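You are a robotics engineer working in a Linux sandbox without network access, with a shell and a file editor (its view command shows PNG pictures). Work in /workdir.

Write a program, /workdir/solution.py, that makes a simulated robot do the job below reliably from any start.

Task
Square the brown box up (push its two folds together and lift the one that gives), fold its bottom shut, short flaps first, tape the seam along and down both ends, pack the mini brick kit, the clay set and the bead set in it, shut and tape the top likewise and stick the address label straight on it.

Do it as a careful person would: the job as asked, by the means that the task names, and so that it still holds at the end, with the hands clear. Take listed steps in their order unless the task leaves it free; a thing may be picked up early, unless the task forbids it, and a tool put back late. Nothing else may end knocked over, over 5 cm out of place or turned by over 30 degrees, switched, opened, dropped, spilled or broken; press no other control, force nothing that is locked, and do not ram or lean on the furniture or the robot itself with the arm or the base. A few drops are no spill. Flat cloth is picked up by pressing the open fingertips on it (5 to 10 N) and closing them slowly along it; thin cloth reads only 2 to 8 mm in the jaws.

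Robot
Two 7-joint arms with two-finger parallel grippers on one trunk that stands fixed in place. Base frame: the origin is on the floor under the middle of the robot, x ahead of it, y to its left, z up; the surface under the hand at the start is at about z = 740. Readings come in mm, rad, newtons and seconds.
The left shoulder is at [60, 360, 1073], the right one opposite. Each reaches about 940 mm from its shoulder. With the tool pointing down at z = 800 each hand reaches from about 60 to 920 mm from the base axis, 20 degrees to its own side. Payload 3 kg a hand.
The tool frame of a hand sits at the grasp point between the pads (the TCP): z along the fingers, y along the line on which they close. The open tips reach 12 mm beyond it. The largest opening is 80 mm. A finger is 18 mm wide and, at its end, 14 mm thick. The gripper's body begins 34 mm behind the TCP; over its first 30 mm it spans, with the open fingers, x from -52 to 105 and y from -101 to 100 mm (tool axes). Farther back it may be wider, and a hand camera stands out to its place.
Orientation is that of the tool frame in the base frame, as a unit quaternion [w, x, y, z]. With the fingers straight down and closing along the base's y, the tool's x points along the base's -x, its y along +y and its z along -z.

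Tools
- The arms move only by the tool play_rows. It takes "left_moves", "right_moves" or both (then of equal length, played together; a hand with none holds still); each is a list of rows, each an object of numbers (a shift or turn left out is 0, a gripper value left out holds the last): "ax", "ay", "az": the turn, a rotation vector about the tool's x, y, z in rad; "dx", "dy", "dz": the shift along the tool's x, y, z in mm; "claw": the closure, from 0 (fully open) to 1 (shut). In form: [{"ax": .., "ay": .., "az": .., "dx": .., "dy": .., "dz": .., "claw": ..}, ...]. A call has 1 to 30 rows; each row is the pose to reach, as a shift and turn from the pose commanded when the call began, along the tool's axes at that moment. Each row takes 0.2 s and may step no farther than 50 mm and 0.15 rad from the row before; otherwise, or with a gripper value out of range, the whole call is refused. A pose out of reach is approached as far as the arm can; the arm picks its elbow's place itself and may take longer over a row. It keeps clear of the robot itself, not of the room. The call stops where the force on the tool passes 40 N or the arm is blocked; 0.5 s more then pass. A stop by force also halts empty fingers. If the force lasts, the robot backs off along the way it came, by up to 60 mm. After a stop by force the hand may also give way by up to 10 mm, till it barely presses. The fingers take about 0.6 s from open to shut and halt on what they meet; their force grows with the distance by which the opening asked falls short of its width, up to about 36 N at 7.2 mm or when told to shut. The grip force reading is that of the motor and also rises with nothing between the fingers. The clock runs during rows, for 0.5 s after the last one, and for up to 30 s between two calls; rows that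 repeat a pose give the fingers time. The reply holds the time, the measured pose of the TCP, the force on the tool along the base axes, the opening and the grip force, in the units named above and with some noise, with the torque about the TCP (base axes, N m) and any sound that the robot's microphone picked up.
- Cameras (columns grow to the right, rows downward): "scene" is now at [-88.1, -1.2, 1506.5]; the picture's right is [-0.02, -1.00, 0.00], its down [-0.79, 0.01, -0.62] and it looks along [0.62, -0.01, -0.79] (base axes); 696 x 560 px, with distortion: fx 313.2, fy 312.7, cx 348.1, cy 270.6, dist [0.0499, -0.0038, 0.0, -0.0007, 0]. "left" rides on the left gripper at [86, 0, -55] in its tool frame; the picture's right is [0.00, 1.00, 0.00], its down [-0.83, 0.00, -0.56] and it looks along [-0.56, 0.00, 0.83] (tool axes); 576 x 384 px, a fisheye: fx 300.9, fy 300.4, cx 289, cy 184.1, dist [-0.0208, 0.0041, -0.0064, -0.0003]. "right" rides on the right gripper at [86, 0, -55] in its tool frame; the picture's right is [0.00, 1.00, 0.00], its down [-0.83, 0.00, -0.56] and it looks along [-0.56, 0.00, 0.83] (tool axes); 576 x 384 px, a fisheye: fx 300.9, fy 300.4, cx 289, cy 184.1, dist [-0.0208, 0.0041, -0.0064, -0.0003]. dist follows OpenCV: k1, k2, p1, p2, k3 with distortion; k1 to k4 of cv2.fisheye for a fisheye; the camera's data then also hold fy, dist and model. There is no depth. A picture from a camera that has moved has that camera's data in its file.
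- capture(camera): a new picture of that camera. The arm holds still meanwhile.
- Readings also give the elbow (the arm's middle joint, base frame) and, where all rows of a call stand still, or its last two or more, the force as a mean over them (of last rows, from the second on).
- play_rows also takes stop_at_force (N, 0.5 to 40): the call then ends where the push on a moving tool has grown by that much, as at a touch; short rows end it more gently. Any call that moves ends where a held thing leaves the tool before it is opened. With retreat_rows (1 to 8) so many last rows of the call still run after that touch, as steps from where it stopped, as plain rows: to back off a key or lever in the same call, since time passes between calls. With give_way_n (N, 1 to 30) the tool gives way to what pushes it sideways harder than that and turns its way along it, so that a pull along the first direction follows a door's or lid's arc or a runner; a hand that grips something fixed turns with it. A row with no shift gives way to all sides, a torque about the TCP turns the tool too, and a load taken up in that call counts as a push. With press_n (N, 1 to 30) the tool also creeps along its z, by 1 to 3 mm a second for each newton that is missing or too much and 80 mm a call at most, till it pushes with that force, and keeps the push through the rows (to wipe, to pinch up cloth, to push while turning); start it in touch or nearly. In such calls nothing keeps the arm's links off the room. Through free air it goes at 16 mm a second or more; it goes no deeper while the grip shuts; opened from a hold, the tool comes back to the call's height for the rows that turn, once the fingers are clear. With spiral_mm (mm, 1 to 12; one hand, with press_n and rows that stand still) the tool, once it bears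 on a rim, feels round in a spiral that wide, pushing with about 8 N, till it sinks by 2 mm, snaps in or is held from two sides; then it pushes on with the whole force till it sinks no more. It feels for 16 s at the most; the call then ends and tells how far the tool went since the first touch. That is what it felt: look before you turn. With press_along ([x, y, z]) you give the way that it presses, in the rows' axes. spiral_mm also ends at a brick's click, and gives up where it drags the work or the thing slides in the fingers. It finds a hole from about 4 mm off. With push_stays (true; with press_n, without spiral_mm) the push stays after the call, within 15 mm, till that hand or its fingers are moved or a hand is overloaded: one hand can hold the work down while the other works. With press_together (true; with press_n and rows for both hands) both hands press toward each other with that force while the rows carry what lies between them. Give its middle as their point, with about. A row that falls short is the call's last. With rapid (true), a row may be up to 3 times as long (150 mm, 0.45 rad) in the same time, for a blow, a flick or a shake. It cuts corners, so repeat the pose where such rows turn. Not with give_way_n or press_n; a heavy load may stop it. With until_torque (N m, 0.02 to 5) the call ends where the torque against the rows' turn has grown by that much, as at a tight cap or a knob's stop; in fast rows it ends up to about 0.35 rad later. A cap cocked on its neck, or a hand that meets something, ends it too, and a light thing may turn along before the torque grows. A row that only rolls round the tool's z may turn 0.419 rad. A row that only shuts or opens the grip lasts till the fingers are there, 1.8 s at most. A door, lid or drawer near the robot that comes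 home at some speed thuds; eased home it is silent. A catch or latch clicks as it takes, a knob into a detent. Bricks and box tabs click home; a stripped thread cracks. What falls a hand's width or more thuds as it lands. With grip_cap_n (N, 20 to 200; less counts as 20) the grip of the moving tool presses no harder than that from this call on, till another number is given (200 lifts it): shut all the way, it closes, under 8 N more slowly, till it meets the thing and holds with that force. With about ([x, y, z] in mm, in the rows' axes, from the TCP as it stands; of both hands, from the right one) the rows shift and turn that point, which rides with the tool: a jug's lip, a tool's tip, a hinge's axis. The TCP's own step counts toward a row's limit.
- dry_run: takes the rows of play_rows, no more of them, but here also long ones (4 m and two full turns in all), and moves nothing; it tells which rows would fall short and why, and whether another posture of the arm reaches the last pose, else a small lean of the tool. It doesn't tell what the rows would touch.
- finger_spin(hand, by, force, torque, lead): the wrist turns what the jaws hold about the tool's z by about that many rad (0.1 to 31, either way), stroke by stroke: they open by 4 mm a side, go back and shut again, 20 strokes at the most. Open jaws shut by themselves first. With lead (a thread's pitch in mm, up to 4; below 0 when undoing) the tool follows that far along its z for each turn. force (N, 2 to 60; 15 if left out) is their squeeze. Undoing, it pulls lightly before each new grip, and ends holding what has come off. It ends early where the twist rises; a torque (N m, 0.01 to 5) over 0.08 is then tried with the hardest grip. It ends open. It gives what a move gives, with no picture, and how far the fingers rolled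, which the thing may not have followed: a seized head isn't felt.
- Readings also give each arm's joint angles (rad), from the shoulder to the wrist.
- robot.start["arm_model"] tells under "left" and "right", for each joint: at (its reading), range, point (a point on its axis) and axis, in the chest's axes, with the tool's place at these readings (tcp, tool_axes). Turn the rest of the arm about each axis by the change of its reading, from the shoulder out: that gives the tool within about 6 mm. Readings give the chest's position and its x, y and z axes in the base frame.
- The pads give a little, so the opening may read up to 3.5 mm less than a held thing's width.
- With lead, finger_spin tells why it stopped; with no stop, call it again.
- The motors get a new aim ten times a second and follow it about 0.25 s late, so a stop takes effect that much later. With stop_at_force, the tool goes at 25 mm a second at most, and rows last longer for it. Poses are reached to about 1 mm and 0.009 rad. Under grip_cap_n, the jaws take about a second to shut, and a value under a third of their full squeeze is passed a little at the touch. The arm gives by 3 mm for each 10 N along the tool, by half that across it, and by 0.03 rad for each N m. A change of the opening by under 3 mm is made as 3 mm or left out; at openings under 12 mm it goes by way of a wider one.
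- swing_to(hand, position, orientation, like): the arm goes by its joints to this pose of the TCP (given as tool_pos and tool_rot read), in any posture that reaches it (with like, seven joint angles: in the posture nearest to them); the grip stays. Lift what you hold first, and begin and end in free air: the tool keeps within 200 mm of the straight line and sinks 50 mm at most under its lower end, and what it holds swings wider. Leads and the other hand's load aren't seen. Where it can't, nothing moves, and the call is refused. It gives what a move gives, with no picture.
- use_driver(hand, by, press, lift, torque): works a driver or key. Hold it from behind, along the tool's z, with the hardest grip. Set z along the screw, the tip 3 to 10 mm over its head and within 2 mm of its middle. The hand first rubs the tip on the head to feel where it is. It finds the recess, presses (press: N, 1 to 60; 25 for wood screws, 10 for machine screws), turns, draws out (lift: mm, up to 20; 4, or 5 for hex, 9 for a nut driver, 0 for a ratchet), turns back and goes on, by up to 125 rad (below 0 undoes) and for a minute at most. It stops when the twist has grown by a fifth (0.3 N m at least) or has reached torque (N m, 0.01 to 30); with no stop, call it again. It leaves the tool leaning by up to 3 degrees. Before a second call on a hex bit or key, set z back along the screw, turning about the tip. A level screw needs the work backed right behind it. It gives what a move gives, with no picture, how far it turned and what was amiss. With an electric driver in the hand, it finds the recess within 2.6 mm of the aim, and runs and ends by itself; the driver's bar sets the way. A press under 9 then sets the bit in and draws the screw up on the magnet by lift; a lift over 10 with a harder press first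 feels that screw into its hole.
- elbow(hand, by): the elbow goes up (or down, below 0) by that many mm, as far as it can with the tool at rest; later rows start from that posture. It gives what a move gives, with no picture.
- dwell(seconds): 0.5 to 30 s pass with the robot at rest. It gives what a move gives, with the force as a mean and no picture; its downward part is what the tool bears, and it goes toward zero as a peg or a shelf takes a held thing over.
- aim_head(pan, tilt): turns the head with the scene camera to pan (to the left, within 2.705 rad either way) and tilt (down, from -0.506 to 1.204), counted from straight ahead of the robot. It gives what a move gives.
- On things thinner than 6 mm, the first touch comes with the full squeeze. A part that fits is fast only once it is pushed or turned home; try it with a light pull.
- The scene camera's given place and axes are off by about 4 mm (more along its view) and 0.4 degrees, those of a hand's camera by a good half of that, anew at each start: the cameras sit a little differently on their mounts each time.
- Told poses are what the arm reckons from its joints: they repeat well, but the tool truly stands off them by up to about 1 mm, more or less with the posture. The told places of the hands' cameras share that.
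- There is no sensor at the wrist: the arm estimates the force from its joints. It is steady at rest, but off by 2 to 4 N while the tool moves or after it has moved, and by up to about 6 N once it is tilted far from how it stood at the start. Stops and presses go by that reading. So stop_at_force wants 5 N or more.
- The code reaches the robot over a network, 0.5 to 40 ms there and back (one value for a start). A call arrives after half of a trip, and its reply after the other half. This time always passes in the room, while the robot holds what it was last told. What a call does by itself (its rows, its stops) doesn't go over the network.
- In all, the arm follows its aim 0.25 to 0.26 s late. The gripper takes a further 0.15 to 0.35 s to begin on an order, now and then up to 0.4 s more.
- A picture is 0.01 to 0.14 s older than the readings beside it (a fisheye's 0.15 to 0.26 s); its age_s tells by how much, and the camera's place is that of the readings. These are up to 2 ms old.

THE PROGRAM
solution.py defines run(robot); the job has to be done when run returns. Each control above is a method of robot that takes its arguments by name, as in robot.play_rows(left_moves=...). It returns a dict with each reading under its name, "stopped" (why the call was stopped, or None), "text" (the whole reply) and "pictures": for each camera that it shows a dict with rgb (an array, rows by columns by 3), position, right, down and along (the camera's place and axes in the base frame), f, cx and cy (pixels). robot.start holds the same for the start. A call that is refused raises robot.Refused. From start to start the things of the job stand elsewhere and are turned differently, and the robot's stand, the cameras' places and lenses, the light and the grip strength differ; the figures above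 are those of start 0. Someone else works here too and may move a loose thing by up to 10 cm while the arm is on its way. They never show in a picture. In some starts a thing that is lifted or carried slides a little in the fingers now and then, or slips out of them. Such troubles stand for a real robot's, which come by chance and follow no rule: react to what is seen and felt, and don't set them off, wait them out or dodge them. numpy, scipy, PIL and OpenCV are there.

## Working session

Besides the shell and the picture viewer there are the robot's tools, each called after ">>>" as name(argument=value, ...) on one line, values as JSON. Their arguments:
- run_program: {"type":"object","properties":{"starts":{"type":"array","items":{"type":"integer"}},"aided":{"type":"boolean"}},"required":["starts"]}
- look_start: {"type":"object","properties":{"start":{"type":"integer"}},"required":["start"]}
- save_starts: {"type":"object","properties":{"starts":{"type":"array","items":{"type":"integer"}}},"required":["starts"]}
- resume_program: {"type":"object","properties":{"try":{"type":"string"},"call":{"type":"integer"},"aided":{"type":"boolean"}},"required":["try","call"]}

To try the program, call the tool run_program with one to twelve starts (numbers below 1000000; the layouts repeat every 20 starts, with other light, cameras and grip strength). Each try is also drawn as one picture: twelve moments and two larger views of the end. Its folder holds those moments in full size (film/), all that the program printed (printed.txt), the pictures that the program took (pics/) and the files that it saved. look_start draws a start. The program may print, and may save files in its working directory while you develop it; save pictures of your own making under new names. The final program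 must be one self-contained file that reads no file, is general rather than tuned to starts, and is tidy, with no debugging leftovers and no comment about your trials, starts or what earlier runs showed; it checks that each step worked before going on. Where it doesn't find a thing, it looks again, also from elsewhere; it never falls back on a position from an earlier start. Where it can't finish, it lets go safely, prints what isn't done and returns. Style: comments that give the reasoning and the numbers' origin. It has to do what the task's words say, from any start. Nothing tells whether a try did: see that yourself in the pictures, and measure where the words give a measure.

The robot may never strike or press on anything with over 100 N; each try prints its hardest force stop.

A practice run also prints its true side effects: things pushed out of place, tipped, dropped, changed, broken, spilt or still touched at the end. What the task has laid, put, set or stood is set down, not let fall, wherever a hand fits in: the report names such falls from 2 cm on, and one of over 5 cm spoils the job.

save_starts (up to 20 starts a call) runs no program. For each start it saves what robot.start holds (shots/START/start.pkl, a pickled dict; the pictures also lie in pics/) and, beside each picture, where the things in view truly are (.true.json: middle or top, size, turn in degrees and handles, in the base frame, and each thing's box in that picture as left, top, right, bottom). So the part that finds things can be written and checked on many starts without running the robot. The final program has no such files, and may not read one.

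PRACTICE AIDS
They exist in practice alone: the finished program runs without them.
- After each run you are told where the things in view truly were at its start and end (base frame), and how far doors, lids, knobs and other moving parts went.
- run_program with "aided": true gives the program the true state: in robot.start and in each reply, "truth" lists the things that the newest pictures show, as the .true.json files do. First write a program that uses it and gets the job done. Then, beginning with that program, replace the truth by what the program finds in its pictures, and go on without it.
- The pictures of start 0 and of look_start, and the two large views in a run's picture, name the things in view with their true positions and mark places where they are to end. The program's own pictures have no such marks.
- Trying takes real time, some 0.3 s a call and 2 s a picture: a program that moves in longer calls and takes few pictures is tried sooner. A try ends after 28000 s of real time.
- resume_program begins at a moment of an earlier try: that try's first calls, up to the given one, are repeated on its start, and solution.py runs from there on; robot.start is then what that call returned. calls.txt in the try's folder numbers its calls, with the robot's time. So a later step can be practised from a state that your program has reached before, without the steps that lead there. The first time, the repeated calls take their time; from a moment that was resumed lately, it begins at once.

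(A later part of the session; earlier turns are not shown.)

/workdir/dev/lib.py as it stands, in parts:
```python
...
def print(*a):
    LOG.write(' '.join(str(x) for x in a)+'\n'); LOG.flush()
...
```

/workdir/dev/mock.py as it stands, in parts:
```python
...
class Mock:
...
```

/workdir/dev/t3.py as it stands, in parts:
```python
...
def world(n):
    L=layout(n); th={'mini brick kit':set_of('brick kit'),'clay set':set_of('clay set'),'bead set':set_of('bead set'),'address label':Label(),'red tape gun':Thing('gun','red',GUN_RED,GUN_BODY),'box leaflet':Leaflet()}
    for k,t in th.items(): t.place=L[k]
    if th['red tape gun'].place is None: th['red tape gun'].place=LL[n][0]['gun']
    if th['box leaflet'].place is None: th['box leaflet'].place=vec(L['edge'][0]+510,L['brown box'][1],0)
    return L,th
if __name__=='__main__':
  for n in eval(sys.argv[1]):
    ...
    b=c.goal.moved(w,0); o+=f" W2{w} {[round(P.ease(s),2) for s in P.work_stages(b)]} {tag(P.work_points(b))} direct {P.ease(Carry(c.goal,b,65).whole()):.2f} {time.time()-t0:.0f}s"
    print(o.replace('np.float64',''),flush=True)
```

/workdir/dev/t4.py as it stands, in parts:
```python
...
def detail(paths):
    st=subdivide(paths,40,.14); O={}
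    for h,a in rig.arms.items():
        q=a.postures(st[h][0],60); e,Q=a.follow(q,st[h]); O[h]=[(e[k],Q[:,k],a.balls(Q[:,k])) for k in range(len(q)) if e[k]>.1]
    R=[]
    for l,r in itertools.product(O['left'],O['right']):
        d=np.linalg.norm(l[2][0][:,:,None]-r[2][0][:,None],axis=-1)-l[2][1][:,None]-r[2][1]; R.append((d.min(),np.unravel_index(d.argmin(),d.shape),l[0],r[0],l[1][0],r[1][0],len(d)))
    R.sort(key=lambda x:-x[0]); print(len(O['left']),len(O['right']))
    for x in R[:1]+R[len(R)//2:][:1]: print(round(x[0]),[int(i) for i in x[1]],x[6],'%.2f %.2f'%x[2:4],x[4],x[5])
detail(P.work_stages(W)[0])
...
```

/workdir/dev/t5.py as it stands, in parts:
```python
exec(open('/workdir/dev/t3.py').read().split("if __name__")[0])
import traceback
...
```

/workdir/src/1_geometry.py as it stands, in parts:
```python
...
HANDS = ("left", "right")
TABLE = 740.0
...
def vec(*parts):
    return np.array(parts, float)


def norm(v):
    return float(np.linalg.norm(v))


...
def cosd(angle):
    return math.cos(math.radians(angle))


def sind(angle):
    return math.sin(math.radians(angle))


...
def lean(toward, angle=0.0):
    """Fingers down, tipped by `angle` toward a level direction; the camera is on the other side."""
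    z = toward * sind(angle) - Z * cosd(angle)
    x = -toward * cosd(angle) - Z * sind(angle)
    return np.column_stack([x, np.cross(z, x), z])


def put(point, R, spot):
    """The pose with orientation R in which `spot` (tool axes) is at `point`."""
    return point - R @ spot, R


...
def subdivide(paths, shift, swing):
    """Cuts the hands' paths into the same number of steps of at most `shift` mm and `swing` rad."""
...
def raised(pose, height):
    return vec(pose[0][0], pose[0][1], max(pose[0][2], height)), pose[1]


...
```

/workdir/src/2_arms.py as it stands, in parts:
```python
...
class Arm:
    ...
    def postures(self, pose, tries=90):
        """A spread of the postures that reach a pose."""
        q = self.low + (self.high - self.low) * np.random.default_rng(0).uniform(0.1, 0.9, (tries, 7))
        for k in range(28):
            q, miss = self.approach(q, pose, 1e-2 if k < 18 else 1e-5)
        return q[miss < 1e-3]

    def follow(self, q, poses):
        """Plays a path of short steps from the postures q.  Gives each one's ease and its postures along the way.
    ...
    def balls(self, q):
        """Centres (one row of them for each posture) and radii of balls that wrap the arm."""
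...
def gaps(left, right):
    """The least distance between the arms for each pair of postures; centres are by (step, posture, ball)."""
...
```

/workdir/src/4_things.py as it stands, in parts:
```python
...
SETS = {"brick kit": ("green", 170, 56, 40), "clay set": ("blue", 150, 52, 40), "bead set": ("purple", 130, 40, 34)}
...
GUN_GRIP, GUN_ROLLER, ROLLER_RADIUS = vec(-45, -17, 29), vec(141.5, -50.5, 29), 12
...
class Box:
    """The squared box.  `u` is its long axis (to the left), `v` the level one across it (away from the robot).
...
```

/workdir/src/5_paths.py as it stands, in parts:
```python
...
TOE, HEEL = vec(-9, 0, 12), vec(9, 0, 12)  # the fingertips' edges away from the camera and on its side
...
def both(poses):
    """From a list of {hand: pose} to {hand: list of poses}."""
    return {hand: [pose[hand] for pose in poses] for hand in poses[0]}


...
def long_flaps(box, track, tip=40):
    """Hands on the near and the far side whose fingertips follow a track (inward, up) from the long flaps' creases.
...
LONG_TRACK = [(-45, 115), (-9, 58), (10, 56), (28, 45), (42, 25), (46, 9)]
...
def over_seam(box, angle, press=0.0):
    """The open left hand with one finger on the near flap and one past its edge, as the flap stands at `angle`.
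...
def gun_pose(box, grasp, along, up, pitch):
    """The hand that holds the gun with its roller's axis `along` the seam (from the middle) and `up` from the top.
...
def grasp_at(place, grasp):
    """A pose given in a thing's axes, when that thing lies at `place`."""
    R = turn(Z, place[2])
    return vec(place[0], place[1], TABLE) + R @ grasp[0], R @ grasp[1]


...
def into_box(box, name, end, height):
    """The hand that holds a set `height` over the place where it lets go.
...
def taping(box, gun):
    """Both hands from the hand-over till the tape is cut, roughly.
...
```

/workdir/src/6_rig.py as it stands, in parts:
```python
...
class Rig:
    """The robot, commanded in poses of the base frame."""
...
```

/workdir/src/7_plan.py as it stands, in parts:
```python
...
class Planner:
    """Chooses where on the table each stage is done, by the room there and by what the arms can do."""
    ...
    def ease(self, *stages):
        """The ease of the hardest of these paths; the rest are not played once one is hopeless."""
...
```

```bash
cd /workdir; cat > dev/t6.py <<'E'
exec(open('/workdir/dev/t3.py').read().split("if __name__")[0])
L,th=world(7); rig=Rig(Mock(7)); T=list(th.values()); P=Planner(rig,(vec(L['edge'][0],0,TABLE),X),T[4],T[3:],T[:3])
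def detail(paths,extra=None):
    st=subdivide({h:[raised(x[0],1130)]+x for h,x in paths.items()},40,.14); O={}
    for h,a in rig.arms.items():
        q=a.postures(st[h][0]); e,Q=a.follow(q,st[h]); O[h]=[(e[k],Q[:,k],a.balls(Q[:,k])) for k in range(len(q)) if e[k]>.1]
    R=[]
    for l,r in itertools.product(O['left'],O['right']):
        d=np.linalg.norm(l[2][0][:,:,None]-r[2][0][:,None],axis=-1)-l[2][1][:,None]-r[2][1]; R.append((d.min(),np.unravel_index(d.argmin(),d.shape),l[0],r[0],l[1][0],r[1][0],len(d)))
    R.sort(key=lambda x:-x[0]); print(len(O['left']),len(O['right']))
    for x in R[:1]+R[len(R)//2:][:1]: print(round(x[0]),[int(i) for i in x[1]],x[6],'%.2f %.2f'%x[2:4],x[4],x[5])
b=Box((415,-190,68),180); detail(taping(b,T[4].place)); detail({'left':[over_seam(b,35),over_seam(b,90)],'right':[long_flaps(b,[(46,1)])[0]['right']]*2}); detail(both(long_flaps(b,LONG_TRACK)))
b=Box((430,-190,68),0)
for nm in SETS:
  for h in HANDS: print(nm,h,[round(P.ease({h:[into_box(b,nm,e,z) for z in(190,0)]}),2) for e in(1,-1)])
E
python3 dev/t6.py | sed 's/np.float64//g'; sed -n 76p src/8_job.py
```

```text
12 16
49 [48, 16, 4] 78 0.21 0.22 [-0.7 -0.3  1.8  2.  -0.2  0.5  1.2] [-2.2  1.1  2.1  2.2 -0.9  1.7 -0. ]
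-9 [48, 16, 4] 78 0.21 0.49 [-0.7 -0.3  1.8  2.  -0.2  0.5  1.2] [-0.1 -0.4 -0.5  2.3 -0.2  1.2 -0.7]
37 51
66 [8, 12, 10] 9 0.48 0.12 [ 2.   0.1 -0.9  2.  -0.5  0.5  1.4] [ 2.3 -1.4 -1.2  1.8 -0.6  1.9 -1.5]
66 [8, 12, 10] 9 0.33 0.50 [ 2.5  0.7 -1.6  2.   0.7  0.6  0.6] [-0.3  0.1  0.6  1.8  0.4  1.8 -2.5]
37 51
109 [9, 12, 12] 10 0.48 0.11 [-0.1 -1.1  1.2  2.5  0.8  0.7  0.2] [-0.7  1.4  1.9  1.4 -0.7  2.1 -1.7]
109 [9, 12, 12] 10 0.40 0.50 [ 0.2 -0.6  0.9  2.5  0.1  0.5  0.7] [-0.8  1.   1.6  1.5 -0.4  1.9 -1.9]
brick kit left [(0.36), 0.5]
brick kit right [(0.45), (0.44)]
clay set left [(0.4), 0.5]
clay set right [(0.44), (0.47)]
bead set left [0.5, 0.5]
bead set right [(0.45), (0.46)]
            self.rig.enter(path, claw=0)
```

```bash
cd /workdir; cat > dev/t7.py <<'E'
exec(open('/workdir/dev/t3.py').read().split("if __name__")[0])
L,th=world(7); rig=Rig(Mock(7)); T=list(th.values()); AL,AR=rig.arms['left'],rig.arms['right']
def hold(box,yaw,tip,along):
    y=box.u*cosd(yaw)-box.v*sind(yaw); z=lean(np.cross(y,Z),tip)[:,2]
    return put(box.top+box.u*along,np.column_stack([np.cross(y,z),y,z]),HEEL)
def rights(box,gun,grasp):
    take=grasp_at(gun,grasp)
    run=[gun_pose(box,grasp,*s) for s in((-185,110,90),(-165,-55,92),(-135,-55,92),(-135,0,90),(-62,12,80),(123,12,42),(135,0,35),(135,-60,30),(150,-60,60),(170,80,55))]
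    pre=[raised(take,1130),take,raised(take,run[0][0][2])]
    a=subdivide({'r':pre+run[:5]},40,.14)['r']; b=subdivide({'r':run[4:]},40,.14)['r']
    q=AR.postures(a[0],200); e,Q=AR.follow(q,a+b); k=e>.1
    Q=Q[:,k]; C,r=AR.balls(Q[:len(a)].reshape(-1,7)); C=C.reshape(len(a),-1,len(r),3)
    return e[k],Q,(C,r)
if __name__=='__main__':
  for tilt in(180,0):
   for pl in((415,-190,68),(430,-130,68),(460,-190,68),(460,-190,55),(430,-250,75)):
    box=Box(pl,tilt); o=f'{tilt} {pl}'
    for gp in(0,-20,20):
        e,Q,B=rights(box,T[4].place,(GUN_GRIP,lean(X,gp))); o+=f' | gp{gp} n{len(e)}'
        if not len(e): continue
        for yaw,tip,along in((20,35,-58),(20,42,-58),(-20,35,-50),(-20,42,-50)):
            q=AL.postures(hold(box,yaw,tip,along)); el,_=AL.follow(q,[hold(box,yaw,tip,along)]); q=q[el>.15]; c,r=AL.balls(q)
            g=gaps((np.broadcast_to(c,(len(B[0]),*c.shape)),r),B).max(0); o+=f' {g.max():.0f}/{(g>45).sum()}'
    print(o,flush=True)
E
python3 dev/t7.py
```

```text
180 (415, -190, 68) | gp0 n39 53/3 54/6 52/18 58/27 | gp-20 n46 49/2 53/4 39/0 44/0 | gp20 n36 56/9 58/16 63/16 69/21
180 (430, -130, 68) | gp0 n41 40/0 61/11 52/21 58/30 | gp-20 n47 42/0 50/8 39/0 44/0 | gp20 n37 32/0 53/10 63/16 69/21
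180 (460, -190, 68) | gp0 n35 -4/0 17/0 52/13 58/16 | gp-20 n42 3/0 14/0 39/0 44/0 | gp20 n38 -9/0 14/0 59/15 69/18
180 (460, -190, 55) | gp0 n42 66/8 86/16 52/23 58/31 | gp-20 n45 59/14 67/17 39/0 44/0 | gp20 n32 57/8 78/19 63/19 69/26
180 (430, -250, 75) | gp0 n33 5/0 7/0 52/3 58/13 | gp-20 n41 -8/0 -4/0 39/0 44/0 | gp20 n32 29/0 33/0 63/16 69/17
0 (415, -190, 68) | gp0 n37 73/23 67/31 52/31 58/31 | gp-20 n47 63/15 61/24 39/0 44/0 | gp20 n38 82/29 76/30 63/25 69/26
0 (430, -130, 68) | gp0 n48 67/14 87/23 52/30 58/31 | gp-20 n48 49/3 62/19 39/0 44/0 | gp20 n39 86/17 102/24 63/24 69/26
0 (460, -190, 68) | gp0 n38 24/0 45/2 52/17 58/26 | gp-20 n46 6/0 20/0 39/0 44/0 | gp20 n38 53/19 75/24 63/20 69/24
0 (460, -190, 55) | gp0 n46 79/17 96/28 52/31 58/32 | gp-20 n47 69/15 81/26 39/0 44/0 | gp20 n37 86/20 102/24 63/24 69/27
0 (430, -250, 75) | gp0 n35 49/11 44/0 52/20 58/30 | gp-20 n45 25/0 29/0 39/0 44/0 | gp20 n34 67/23 63/24 63/25 69/26
```

```bash
cd /workdir; ls; ls src dev; wc -l src/*; cat src/1_geometry* src/2_arms*
```

```text
dev
log.txt
m.png
m2.png
pics
runs
shots
solution.py
src
start0
dev:
base0.py
cal.py
col.py
core.py
crop.py
e1.py
e10.py
e11.py
e2.py
e3.py
e4.py
e5.py
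e6.py
e7.py
e8.py
e9.py
kin.py
kin2.py
lay.py
layouts.pkl
lib.py
log.txt
maps.py
mk.sh
mock.py
mont.py
show.sh
study.py
study2.py
study3.py
survey.py
t1.py
t2.py
t3.py
t4.py
t5.py
t6.py
t7.py
tools.py

src:
1_geometry.py
2_arms.py
3_vision.py
4_things.py
5_paths.py
6_rig.py
7_plan.py
8_job.py
  116 src/1_geometry.py
  104 src/2_arms.py
  159 src/3_vision.py
  210 src/4_things.py
  222 src/5_paths.py
  163 src/6_rig.py
  141 src/7_plan.py
  469 src/8_job.py
 1584 total
"""Square, close, tape, pack and label a cardboard box with two arms.

Lengths are mm, angles degrees (joints rad), forces N, all in the base frame.  A pose is a pair
(position, rotation matrix).  A place is (x, y, yaw) on the table.
"""
import itertools
import math

import cv2
import numpy as np
from scipy.spatial.distance import cdist
from scipy.spatial.transform import Rotation

X, Y, Z = np.eye(3)
HANDS = ("left", "right")
TABLE = 740.0


class Trouble(Exception):
    """A step did not work and cannot be mended."""


# ---------------------------------------------------------------------------------- geometry
def vec(*parts):
    return np.array(parts, float)


def norm(v):
    return float(np.linalg.norm(v))


def unit(v):
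    return np.asarray(v, float) / norm(v)


def cosd(angle):
    return math.cos(math.radians(angle))


def sind(angle):
    return math.sin(math.radians(angle))


def wrap(angle, period=360):
    return (angle + period / 2) % period - period / 2


def heading(yaw):
    return vec(cosd(yaw), sind(yaw), 0)


def yaw_of(v):
    return math.degrees(math.atan2(v[1], v[0]))


def turn(axis, angle):
    return Rotation.from_rotvec(unit(axis) * math.radians(angle)).as_matrix()


def rotvec(R):
    return Rotation.from_matrix(R).as_rotvec()


def lean(toward, angle=0.0):
    """Fingers down, tipped by `angle` toward a level direction; the camera is on the other side."""
    z = toward * sind(angle) - Z * cosd(angle)
    x = -toward * cosd(angle) - Z * sind(angle)
    return np.column_stack([x, np.cross(z, x), z])


def put(point, R, spot):
    """The pose with orientation R in which `spot` (tool axes) is at `point`."""
    return point - R @ spot, R


def blend(a, b, share):
    return (a[0] + (b[0] - a[0]) * share,
            a[1] @ Rotation.from_rotvec(rotvec(a[1].T @ b[1]) * share).as_matrix())


def subdivide(paths, shift, swing):
    """Cuts the hands' paths into the same number of steps of at most `shift` mm and `swing` rad."""
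    out = {hand: [path[0]] for hand, path in paths.items()}
    for ends in zip(*(zip(path, path[1:]) for path in paths.values())):
        n = max(1, math.ceil(max(max(norm(b[0] - a[0]) / shift, norm(rotvec(a[1].T @ b[1])) / swing)
                                 for a, b in ends) - 1e-6))
        for hand, (a, b) in zip(paths, ends):
            out[hand] += [blend(a, b, (k + 1) / n) for k in range(n)]
    return out


def raised(pose, height):
    return vec(pose[0][0], pose[0][1], max(pose[0][2], height)), pose[1]


def shifted(pose, shift):
    return pose[0] + shift, pose[1]


def brick(xs, ys, zs):
    """The corners of an axis-parallel block."""
    return np.array(list(itertools.product(xs, ys, zs)), float)


def drum(x, y, radius, zs):
    """Corners that stand for an upright cylinder."""
    return np.array([(x + radius * cosd(a), y + radius * sind(a), z)
                     for a in range(0, 360, 15) for z in zs])


def placed(parts, place):
    """Parts given about a point on the table, moved to `place`."""
    R = turn(Z, place[2])
    return [part @ R.T + (place[0], place[1], TABLE) for part in parts]


# ---------------------------------------------------------------------------------- the arms
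# Balls (x, y, z, radius; tool axes) that wrap the gripper's body, camera and wrist.
HAND_BALLS = np.array([(0, 70, -70, 38), (0, -70, -70, 38), (0, 0, -70, 46), (90, 0, -65, 22),
                       (0, 0, -125, 55), (0, 0, -175, 58), (0, 0, -235, 55)], float)


class Arm:
    """One arm's kinematics, for many postures at once.

    The robot follows rows with the least joint motion, so where a path takes the joints depends on
    the posture it starts from.  Playing the path here first shows which postures stay off the limits.
    """

    def __init__(self, start, hand):
        model = start["arm_model"][hand]
        chest, origin = np.array(start["chest axes"]).T, np.array(start["chest position"])
        self.zero = np.array(model["at"])
        self.low, self.high = np.array(model["range"]).T
        self.points = np.array(model["point"]) @ chest.T + origin
        self.axes = np.array([unit(a) for a in model["axis"]]) @ chest.T
        self.tcp = chest @ model["tcp"] + origin
        self.tool = Rotation.from_matrix(chest @ np.array(model["tool_axes"]).T).as_matrix()
        self.cross = np.array([np.cross(np.eye(3), a) for a in self.axes])

    def forward(self, q):
        """TCP, tool axes, joint points and joint axes of the postures q."""
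        angle = (q - self.zero)[..., None, None]
        turns = np.eye(3) + np.sin(angle) * self.cross + (1 - np.cos(angle)) * (self.cross @ self.cross)
        R = turns[:, 0]
        points, axes = [np.broadcast_to(self.points[0], (len(q), 3))], [R @ self.axes[0]]
        for j in range(1, 7):
            points.append(points[-1] + R @ (self.points[j] - self.points[j - 1]))
            axes.append(R @ self.axes[j])
            R = R @ turns[:, j]
        tcp = points[-1] + R @ (self.tcp - self.points[6])
        return tcp, R @ self.tool, np.stack(points, 1), np.stack(axes, 1)

    def approach(self, q, pose, damping=1e-4):
        """One least-motion step toward a pose; also the miss (m or rad) before that step."""
        tcp, R, points, axes = self.forward(q)
        miss = np.c_[(pose[0] - tcp) / 1000, rotvec(pose[1] @ R.transpose(0, 2, 1))]
        jacobian_t = np.concatenate([np.cross(axes, tcp[:, None] - points) / 1000, axes], 2)
        gram = jacobian_t.transpose(0, 2, 1) @ jacobian_t + damping * np.eye(6)
        step = (jacobian_t @ np.linalg.solve(gram, miss[..., None]))[..., 0]
        step *= np.minimum(1, 0.5 / (np.abs(step).max(1, keepdims=True) + 1e-9))
        return np.clip(q + step, self.low, self.high), np.abs(miss).max(1)

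    def postures(self, pose, tries=90):
        """A spread of the postures that reach a pose."""
        q = self.low + (self.high - self.low) * np.random.default_rng(0).uniform(0.1, 0.9, (tries, 7))
        for k in range(28):
            q, miss = self.approach(q, pose, 1e-2 if k < 18 else 1e-5)
        return q[miss < 1e-3]

    def follow(self, q, poses):
        """Plays a path of short steps from the postures q.  Gives each one's ease and its postures along the way.

        Ease is the least distance (rad) to a joint limit; it is cut where joints race (near a
        singularity), where the elbow hangs low over the table and where the path is not reached.
        """
        ease, trail = np.full(len(q), 0.5), []
        for pose in poses:
            before = q
            for _ in range(2):
                q, miss = self.approach(q, pose)
            room = np.minimum(q - self.low, self.high - q)
            room[:, 3] = np.minimum(room[:, 3], q[:, 3] - 0.4)  # the arm is straight at 0.47
            ease = np.minimum.reduce([ease, room.min(1), 0.75 - 1.5 * np.abs(q - before).max(1),
                                      1 - 50 * miss, (self.forward(q)[2][:, 3, 2] - 1000) / 200])
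            trail.append(q)
        return ease, np.array(trail)

    def balls(self, q):
        """Centres (one row of them for each posture) and radii of balls that wrap the arm."""
        tcp, R, points, axes = self.forward(q)
        upper = [points[:, 1] + (points[:, 2] - points[:, 1]) * s for s in (0, 0.3, 0.6, 0.85)]
        fore = [points[:, 5] + axes[:, 4] * back for back in (320, 240, 160, 80, 0)]
        links = np.stack(upper + [points[:, 3]] + fore, 1)
        hand = tcp[:, None] + np.einsum("nij,kj->nki", R, HAND_BALLS[:, :3])
        return np.concatenate([links, hand], 1), np.r_[[68] * 4, 80, [68] * 5, HAND_BALLS[:, 3]]


def gaps(left, right):
    """The least distance between the arms for each pair of postures; centres are by (step, posture, ball)."""
    least = np.inf
    for a, b in zip(left[0], right[0]):
        spans = cdist(a.reshape(-1, 3), b.reshape(-1, 3)).reshape(*a.shape[:2], *b.shape[:2])
        least = np.minimum(least, (spans - left[1][:, None, None] - right[1]).min((1, 3)))
    return least


def hand_points(opening):
    """Points (tool axes) that cover the fingers, the gripper's body, its camera and the wrist."""
    inner = opening / 2
    ring = np.array([(cosd(a), sind(a), 0) for a in range(0, 360, 30)])
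    return np.vstack([
        brick((-9, 9), (-inner - 14, -inner, inner, inner + 14), (12, -5)),
        brick((-10, 10), (-inner - 25, inner + 25), (-25,)),
        brick((-25, 25), np.linspace(-101, 101, 7), (-37, -70, -105)),
        brick((-52,), (-16, 16), (-45, -85)),
        brick((50, 75, 105), (-12, 12), (-50, -80)),
        ring * 70 - Z * 130, ring * 62 - Z * 200, ring * 62 - Z * 270])
```

```bash
cd /workdir; cat src/3_vision* src/4_things*
```

```text
# ---------------------------------------------------------------------------------- seeing
# Hue, saturation and brightness ranges after dividing the picture by the table's grey.  The
# saturation bounds lie half-way between a thing's own and the table's, which puts outlines right.
COLOURS = {
    "brown": ((20, 44), (0.26, 0.60), (0.25, 9)),
    "green": ((85, 160), (0.22, 1), (0.2, 9)),
    "blue": ((185, 225), (0.16, 1), (0.35, 9)),
    "purple": ((250, 325), (0.16, 1), (0.25, 9)),
    "red": ((-16, 14), (0.45, 1), (0.3, 9)),
    "black": ((-20, 340), (0, 0.4), (0, 0.52)),
    "white": ((-20, 340), (0, 0.22), (1.28, 9)),
}


class View:
    """A picture redrawn as a pinhole camera's, so that straight edges are straight."""

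    FOCAL, WIDTH, HEIGHT = 300.0, 840, 560

    def __init__(self, pic, balls, cast=None):
        self.eye = np.array(pic["position"], float)
        self.axes = np.array([pic["right"], pic["down"], pic["along"]], float)
        x, y = np.meshgrid((np.arange(self.WIDTH) - self.WIDTH / 2) / self.FOCAL,
                           (np.arange(self.HEIGHT) - self.HEIGHT / 2) / self.FOCAL)
        column, row = self.distort(pic, x, y)
        rgb = cv2.remap(cv2.GaussianBlur(pic["rgb"].astype(np.float32), (0, 0), 0.6), column, row,
                        cv2.INTER_LINEAR)
        rows, columns = pic["rgb"].shape[:2]
        self.valid = (column > 1) & (column < columns - 2) & (row > 1) & (row < rows - 2)
        rays = (np.dstack([x, y, np.ones_like(x)]) @ self.axes).astype(np.float32)
        rays /= np.linalg.norm(rays, axis=2, keepdims=True)
        for centre, radius in balls:  # what the robot hides tells nothing
            distance = norm(centre - self.eye)
            if distance > radius:
                toward = unit(centre - self.eye).astype(np.float32)
                self.valid &= rays @ toward < math.sqrt(1 - (radius / distance) ** 2)
        ground = self.eye + rays * ((TABLE - self.eye[2]) / np.minimum(rays[..., 2:], -1e-3))
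        self.near = (np.abs(ground[..., 0] - 560) < 400) & (np.abs(ground[..., 1] + 160) < 620)
        middle = self.valid & (np.abs(ground[..., 0] - 530) < 230) & (np.abs(ground[..., 1] + 150) < 400)
        self.grey = self.table_grey(rgb[middle][::7] + 1, cast)
        self.hsv = cv2.cvtColor((rgb / self.grey).astype(np.float32), cv2.COLOR_RGB2HSV)
        self.hsv[..., 0] -= 360 * (self.hsv[..., 0] > 340)

    @staticmethod
    def distort(pic, x, y):
        k, r = pic["dist"], np.hypot(x, y) + 1e-9
        if pic["model"] == "fisheye":
            t = np.arctan(r)
            scale = t * np.polyval([k[3], k[2], k[1], k[0], 1], t * t) / r
            x, y = x * scale, y * scale
        else:
            scale = np.polyval([k[4], k[1], k[0], 1], r * r)
            x, y = (x * scale + 2 * k[2] * x * y + k[3] * (r * r + 2 * x * x),
                    y * scale + 2 * k[3] * x * y + k[2] * (r * r + 2 * y * y))
        return (pic["f"] * x + pic["cx"]).astype(np.float32), (pic["fy"] * y + pic["cy"]).astype(np.float32)

    @staticmethod
    def table_grey(samples, cast):
        """The table's colour: the median of the nearly grey samples.  A known cast is kept."""
        tint = np.log(samples / (1.0 if cast is None else cast))
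        grey = samples[np.ptp(tint, axis=1) < (0.33 if cast is None else 0.15)]
        if len(grey) < 300:
            return vec(125, 120, 110) if cast is None else cast
        level = np.median(grey, 0)
        return level if cast is None else cast * level.sum() / cast.sum()

    def pixels(self, points):
        d = (points - self.eye) @ self.axes.T
        return d[..., :2] / np.maximum(d[..., 2:], 15) * self.FOCAL + (self.WIDTH / 2, self.HEIGHT / 2)

    def at_height(self, pixels, z):
        rays = np.c_[(pixels - (self.WIDTH / 2, self.HEIGHT / 2)) / self.FOCAL, np.ones(len(pixels))] @ self.axes
        return self.eye + rays * (z - self.eye[2]) / np.minimum(rays[:, 2:], -1e-3)

    def mask(self, colour):
        low, high = np.array(COLOURS[colour], float).T
        return cv2.inRange(self.hsv, low, high) // 255 * self.valid.astype(np.uint8)

    def silhouette(self, parts):
        image = np.zeros(self.valid.shape, np.uint8)
        for part in parts:
            hull = cv2.convexHull(np.round(self.pixels(part) * 16).astype(np.int32))
            cv2.fillConvexPoly(image, hull, 1, shift=4)
        return image

    def blobs(self, mask, bridge):
        """The outlines of the patches of a mask that lie over the work table, the largest first."""
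        mask = cv2.morphologyEx(mask * self.near, cv2.MORPH_OPEN, np.ones((2, 2), np.uint8), anchor=(0, 0))
        mask = cv2.morphologyEx(mask, cv2.MORPH_CLOSE, np.ones((bridge, bridge), np.uint8))
        found = cv2.findContours(mask, cv2.RETR_EXTERNAL, cv2.CHAIN_APPROX_SIMPLE)[0]
        return sorted((c for c in found if cv2.contourArea(c) > 25), key=cv2.contourArea, reverse=True)


def sample(image, pixels):
    pixels = pixels.astype(np.float32)
    return cv2.remap(image.astype(np.float32), pixels[..., 0], pixels[..., 1], cv2.INTER_LINEAR)


def outline(view, parts):
    """Points on the outline of a set of convex parts: their weights on the corners, and outward normals."""
    weights, normals, first = [], [], 0
    count = sum(len(part) for part in parts)
    for part in parts:
        pixels = view.pixels(part)
        depth = np.maximum((part - view.eye) @ view.axes[2], 15)
        hull = cv2.convexHull(pixels.astype(np.float32), returnPoints=False)[:, 0]
        for a, b in zip(hull, np.roll(hull, -1)):
            edge = pixels[b] - pixels[a]
            n = min(60, round(norm(edge) / 4))
            if n and min(depth[a], depth[b]) > 15:
                share = (np.arange(n) + 0.5) / n
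                w = np.zeros((n, count))
                w[:, first + a], w[:, first + b] = 1 - share, share
                weights.append(w)
                normals += [unit((edge[1], -edge[0]))] * n
        first += len(part)
    if not weights:
        return np.zeros((0, count)), np.zeros((0, 2))
    weights, normals = np.vstack(weights), np.array(normals)
    pixels = view.pixels(weights @ np.vstack(parts))
    beyond = (pixels + 2.5 * normals)[None]
    free = (sample(view.silhouette(parts), beyond)[0] < 0.1) & (sample(view.valid, beyond)[0] > 0.9)
    return weights[free], normals[free]


def fit(views, masks, shape, guess, spread, reaches=(24, 16, 10, 6, 4, 4)):
    """Moves the parameters of shape(x) (convex parts) till its outline lies on the masks' edges.

    Across each point of the outline the mask is summed over a short line, which tells how far off the
    edge is.  `spread` is how far each parameter may plausibly be from the guess.  Gives the
    parameters, the share of the visible outline that lies on an edge, and their uncertainty.
    """
    guess, spread = np.array(guess, float), np.array(spread, float)
    x = guess.copy()
    for reach in reaches:
        parts = shape(x)
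        corners = np.vstack(parts)
        nudged = [np.vstack(shape(x + 0.1 * step)) for step in np.eye(len(x))]
        gram, pull = np.diag(spread ** -2), (guess - x) / spread ** 2
        seen = agreed = 0
        for view, mask in zip(views, masks):
            weights, normals = outline(view, parts)
            if not len(weights):
                continue
            pixels = view.pixels(weights @ corners)
            line = pixels[:, None] + normals[:, None] * np.arange(-reach, reach + 1)[:, None]
            profile, clear = sample(mask, line), sample(view.valid, line).min(1) > 0.9
            offset = profile.sum(1) - reach - 0.5
            edge = clear & (profile[:, 0] > 0.5) & (profile[:, -1] < 0.5)
            slope = np.column_stack([((view.pixels(weights @ c) - pixels) * normals).sum(1) for c in nudged]) * 10
            trust = 0.1 * edge / (1 + (offset / (0.3 * reach)) ** 2)  # neighbours err together: 3 px each
            gram += slope.T @ (slope * trust[:, None])
            pull += slope.T @ (offset * trust)
            seen += clear.sum()
            agreed += (edge & (np.abs(offset) < 2.5)).sum()
        x += np.linalg.solve(gram, pull)
    return x, agreed / (seen + 10), np.sqrt(np.diag(np.linalg.inv(gram)))


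# ---------------------------------------------------------------------------------- the things
SETS = {"brick kit": ("green", 170, 56, 40), "clay set": ("blue", 150, 52, 40), "bead set": ("purple", 130, 40, 34)}
LABEL_LENGTH, LABEL_WIDTH, FEEDER_HEIGHT = 114, 76, 75

# The tape gun lies on its side, x from the handle to the roller.
GUN_RED = [brick((-153, -25), (-26, -9), (14, 46)), drum(34, 7.5, 36, (54, 55))]
GUN_BODY = [brick((-153, -20), (-28, -6), (0, 47)), drum(34, 7.5, 55, (0, 58)), brick((60, 154), (-63, -15), (0, 56))]
GUN_GRIP, GUN_ROLLER, ROLLER_RADIUS = vec(-45, -17, 29), vec(141.5, -50.5, 29), 12

# The box: half its outer length, width and height, the board, and the flaps' length.
HALF_LONG, HALF_WIDE, HALF_HIGH, BOARD, FLAP = 123.5, 88.5, 52.75, 3.5, 86
SHORT_HINGE, LONG_HINGE = 47, 51  # heights of the flaps' creases over the box's middle
FLAT_LONG, FLAT_WIDE = 205, 137   # half the outline of the box as it comes


class Thing:
    """Something that lies on the table: `shape` is what shows in its colour, `body` what is in the way."""

    def __init__(self, name, colour, shape, body=None):
        self.name, self.colour, self.shape, self.body = name, colour, shape, body or shape
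        self.place = None

    def masks(self, views, place):
        """Its colour in each view.  Print leaves holes in that, so a one-piece thing's patch is filled out."""
        masks = []
        for view in views:
            mask = view.mask(self.colour)
            if len(self.shape) == 1:
                expected = view.silhouette(placed(self.shape, place))
                size = 2 * round(math.sqrt(expected.sum()) / 8) + 3
                count, patches = cv2.connectedComponents(mask * cv2.dilate(expected, np.ones((size, size))))
                inside = np.bincount(patches[expected > 0], minlength=count)
                whole = np.bincount(patches.ravel(), minlength=count)
                own = ((inside > 0.4 * whole) & (whole > 0.01 * expected.sum()) & (np.arange(count) > 0))[patches]
                mask = np.zeros_like(mask)
                if own.any():
                    cv2.fillConvexPoly(mask, cv2.convexHull(cv2.findNonZero(own.astype(np.uint8))), 1)
            masks.append(mask)
        return masks

    def guesses(self, views):
        """Places where a patch of its colour has about its size."""
        part = self.shape[0]
        size, middle = np.ptp(part, axis=0), part.mean(0)
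        for view in views:
            for blob in view.blobs(view.mask(self.colour), 5)[:5]:
                ground = view.at_height(blob[:, 0].astype(float), TABLE + middle[2])
                centre, sides, angle = cv2.minAreaRect(ground[:, :2].astype(np.float32))
                along = angle + 90 * (sides[1] > sides[0])
                if 0.55 * size[0] < max(sides) < size[0] + size[2] + 45 and min(sides) < size[1] + size[2] + 45:
                    for yaw in (along, along + 180)[:len(self.shape)]:
                        yield (*(centre - (turn(Z, yaw) @ middle)[:2]), yaw)

    def find(self, views):
        """Looks where it was last seen, and else everywhere.  Tells whether it was found."""
        best, tried = (0.45, None), []
        for guess in itertools.chain([] if self.place is None else [self.place], self.guesses(views)):
            if any(norm(np.subtract(guess, other)) < 12 for other in tried):
                continue
            tried.append(guess)
            place = guess
            for reaches in ((14, 10, 6), (6, 4, 4)):
                place, match, doubt = fit(views, self.masks(views, place), lambda x: placed(self.shape, x),
                                          place, (25, 25, 20), reaches)
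            if match > best[0] and doubt.max() < 6:
                best = (match, place)
            if best[0] > 0.8:
                break
        if best[1] is not None:
            self.place = best[1]
        return best[1] is not None


def set_of(name):
    colour, length, width, height = SETS[name]
    return Thing(name, colour, [brick((-length / 2, length / 2), (-width / 2, width / 2), (0, height))])


class Label(Thing):
    """The address label on its feeder; x points from the feeder's back to the label's free end."""

    def __init__(self):
        sheet = brick((-LABEL_LENGTH / 2, LABEL_LENGTH / 2), (-LABEL_WIDTH / 2, LABEL_WIDTH / 2),
                      (FEEDER_HEIGHT - 0.2, FEEDER_HEIGHT))
        super().__init__("address label", "white", [sheet], [brick((-86, 57), (-60, 60), (0, FEEDER_HEIGHT + 1))])

    def guesses(self, views):
        """Only white that lies on black is the label; its free end faces the robot."""
        for x, y, yaw in super().guesses(views):
            place = (x, y, 180 + wrap(yaw, 180))
            frame = [brick((-80, 25), (-55, 55), (FEEDER_HEIGHT,))]
            for view in views:
                rim = view.silhouette(placed(frame, place)) * view.valid * (1 - view.silhouette(placed(self.shape, place)))
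                if (rim * view.mask("black")).sum() > 0.3 * rim.sum() > 0:
                    yield place
                    break


class Leaflet(Thing):
    """An A3 board that leans back by 27 degrees; its place is the middle of its foot."""

    def __init__(self):
        board = np.array([(up * sind(27) + t, y, up * cosd(27)) for up in (0, 297) for y in (-210, 210) for t in (0, 2)])
        steps = [brick((z * math.tan(math.radians(27)), 195), (-210, 210), (0, z + 15)) for z in range(0, 260, 15)]
        super().__init__("leaflet", "white", [board], steps)

    def guesses(self, views):
        for view in views:
            for blob in view.blobs(view.mask("white"), 7)[:4]:
                ground = view.at_height(blob[:, 0].astype(float), TABLE)
                foot = ground[ground[:, 0] < ground[:, 0].min() + 110]
                if 620 < foot[:, 0].min() and 250 < np.ptp(foot[:, 1]) < 520:
                    yield foot[:, 0].min() + 20, (foot[:, 1].min() + foot[:, 1].max()) / 2, 0.0


def table_edge(view):
    """The table's near edge, where the picture turns from dark to light: a point on it and its inward normal."""
    light = (view.hsv[..., 2] > 0.68) * 2.0 - 1
    along = np.arange(-450, 451, 10.0)[:, None]
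    best = (-np.inf, None, None)
    for yaw, x in itertools.product(range(-25, 26), range(150, 450, 4)):
        inward, point = heading(yaw), vec(x, -150, TABLE)
        line = point + along * np.cross(Z, inward)
        sides = view.pixels(np.stack([line + inward * d for d in (5, 20, 45, -5, -12, -20)])).astype(int)
        rows, columns = sides[..., 1].clip(0, view.HEIGHT - 1), sides[..., 0].clip(0, view.WIDTH - 1)
        level = light[rows, columns] * view.valid[rows, columns].all(0)
        contrast = level[:3].sum() - level[3:].sum()
        if contrast > best[0]:
            best = (contrast, point, inward)
    return best[1:]


class Box:
    """The squared box.  `u` is its long axis (to the left), `v` the level one across it (away from the robot).

    `tilt` is its turn about u: 0 upright, 90 lying with the top flaps away from the robot, 180 on its
    top flaps.  `flaps` holds how far each flap is folded in: bottom then top, of each the short ones
    (+u, -u) and the long ones (+v, -v when upright).
    """

    def __init__(self, place, tilt, flaps=(0,) * 8, skew=0.0):
        self.place, self.tilt, self.flaps, self.skew = np.array(place, float), tilt, np.array(flaps, float), skew
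        self.u = heading(place[2])
        self.v = np.cross(self.u, Z)
        height = {0: HALF_HIGH, 90: HALF_WIDE, 180: LONG_HINGE + FLAP - 1}[tilt]
        self.centre = vec(place[0], place[1], TABLE + height)
        self.top = self.centre + Z * HALF_HIGH
        self.axes = turn(self.u, tilt) @ np.column_stack([self.v, self.u, Z])
        self.upper = slice(0, 4) if tilt == 180 else slice(4, 8)  # the flaps that point up

    def moved(self, place, tilt=None):
        return Box(place, self.tilt if tilt is None else tilt, self.flaps, self.skew)

    def parts(self):
        """The walls as one block, and the flaps."""
        parts = [brick((-HALF_WIDE, HALF_WIDE), (-HALF_LONG, HALF_LONG), (-50.5, 50.5))]
        sides = ((Y, HALF_LONG, SHORT_HINGE, 82), (-Y, HALF_LONG, SHORT_HINGE, 82),
                 (X, HALF_WIDE, LONG_HINGE, 120), (-X, HALF_WIDE, LONG_HINGE, 120))
        for angle, (up, (out, reach, hinge, half)) in zip(self.flaps, itertools.product((-Z, Z), sides)):
            along = up * cosd(angle) - out * sind(angle)
            side = np.cross(out, up)
            board = brick((0, FLAP), (-half, half), (-BOARD / 2, BOARD / 2))
            parts.append(out * (reach - BOARD / 2) + up * hinge + board @ [along, side, np.cross(along, side)])
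        shear = np.eye(3) + np.outer(Y, X) * math.tan(math.radians(self.skew))
        return [self.centre + part @ (self.axes @ shear).T for part in parts]

    def refit(self, views, spread=8.0, loose=4.0):
        """The box as the views show it, and how well it matches.  `loose` is the doubt in the flaps' angles."""
        def box(x):
            return Box(x[:3], self.tilt, x[4:], x[3])

        masks = [cv2.morphologyEx(view.mask("brown"), cv2.MORPH_CLOSE, np.ones((3, 3), np.uint8)) for view in views]
        x, match, doubt = fit(views, masks, lambda x: box(x).parts(), np.r_[self.place, self.skew, self.flaps],
                              np.r_[spread, spread, spread / 2, 2.0, np.broadcast_to(loose, 8)])
        return box(x), match * (doubt[:3].max() < 3)


class Obstacles:
    """Upright blocks that stand on the table, and the table itself."""

    def __init__(self, things):
        rows = [(*thing.place, *part.min(0), *part.max(0), part.shape[0] > 8) for thing in things for part in thing.body]
        rows = np.array(rows, float).reshape(-1, 10)
        self.origin, self.cos, self.sin = rows[:, :2], np.cos(np.radians(rows[:, 2])), np.sin(np.radians(rows[:, 2]))
        self.middle, self.half = (rows[:, 3:6] + rows[:, 6:9]) / 2, (rows[:, 6:9] - rows[:, 3:6]) / 2
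        self.rounding = rows[:, 9] * self.half[:, 0]  # a drum is a block rounded by its radius

    def room(self, points):
        """The least distance from the points to any block; below 0 inside one."""
        dx, dy = (points[:, None, k] - self.origin[:, k] for k in (0, 1))
        x = np.abs(dx * self.cos + dy * self.sin - self.middle[:, 0]) - self.half[:, 0] + self.rounding
        y = np.abs(dy * self.cos - dx * self.sin - self.middle[:, 1]) - self.half[:, 1] + self.rounding
        side = np.hypot(np.maximum(x, 0), np.maximum(y, 0)) + np.minimum(np.maximum(x, y), 0) - self.rounding
        over = points[:, None, 2] - TABLE - self.middle[:, 2] - self.half[:, 2]
        return float(np.min(np.hypot(np.maximum(side, 0), np.maximum(over, 0)) + np.minimum(np.maximum(side, over), 0),
                            initial=500))


def swept(poses, points):
    """Where the points of a hand come along a path."""
    return np.vstack([p + points @ R.T for p, R in subdivide({"hand": poses}, 25, 0.2)["hand"]])


def edge_points(parts, spacing=30):
    """Points along the edges of blocks with eight corners."""
    pairs = [(a, a | bit) for a in range(8) for bit in (1, 2, 4) if not a & bit]
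    return np.vstack([np.linspace(part[a], part[b], 2 + int(norm(part[b] - part[a]) / spacing))
                      for part in parts for a, b in pairs])
```

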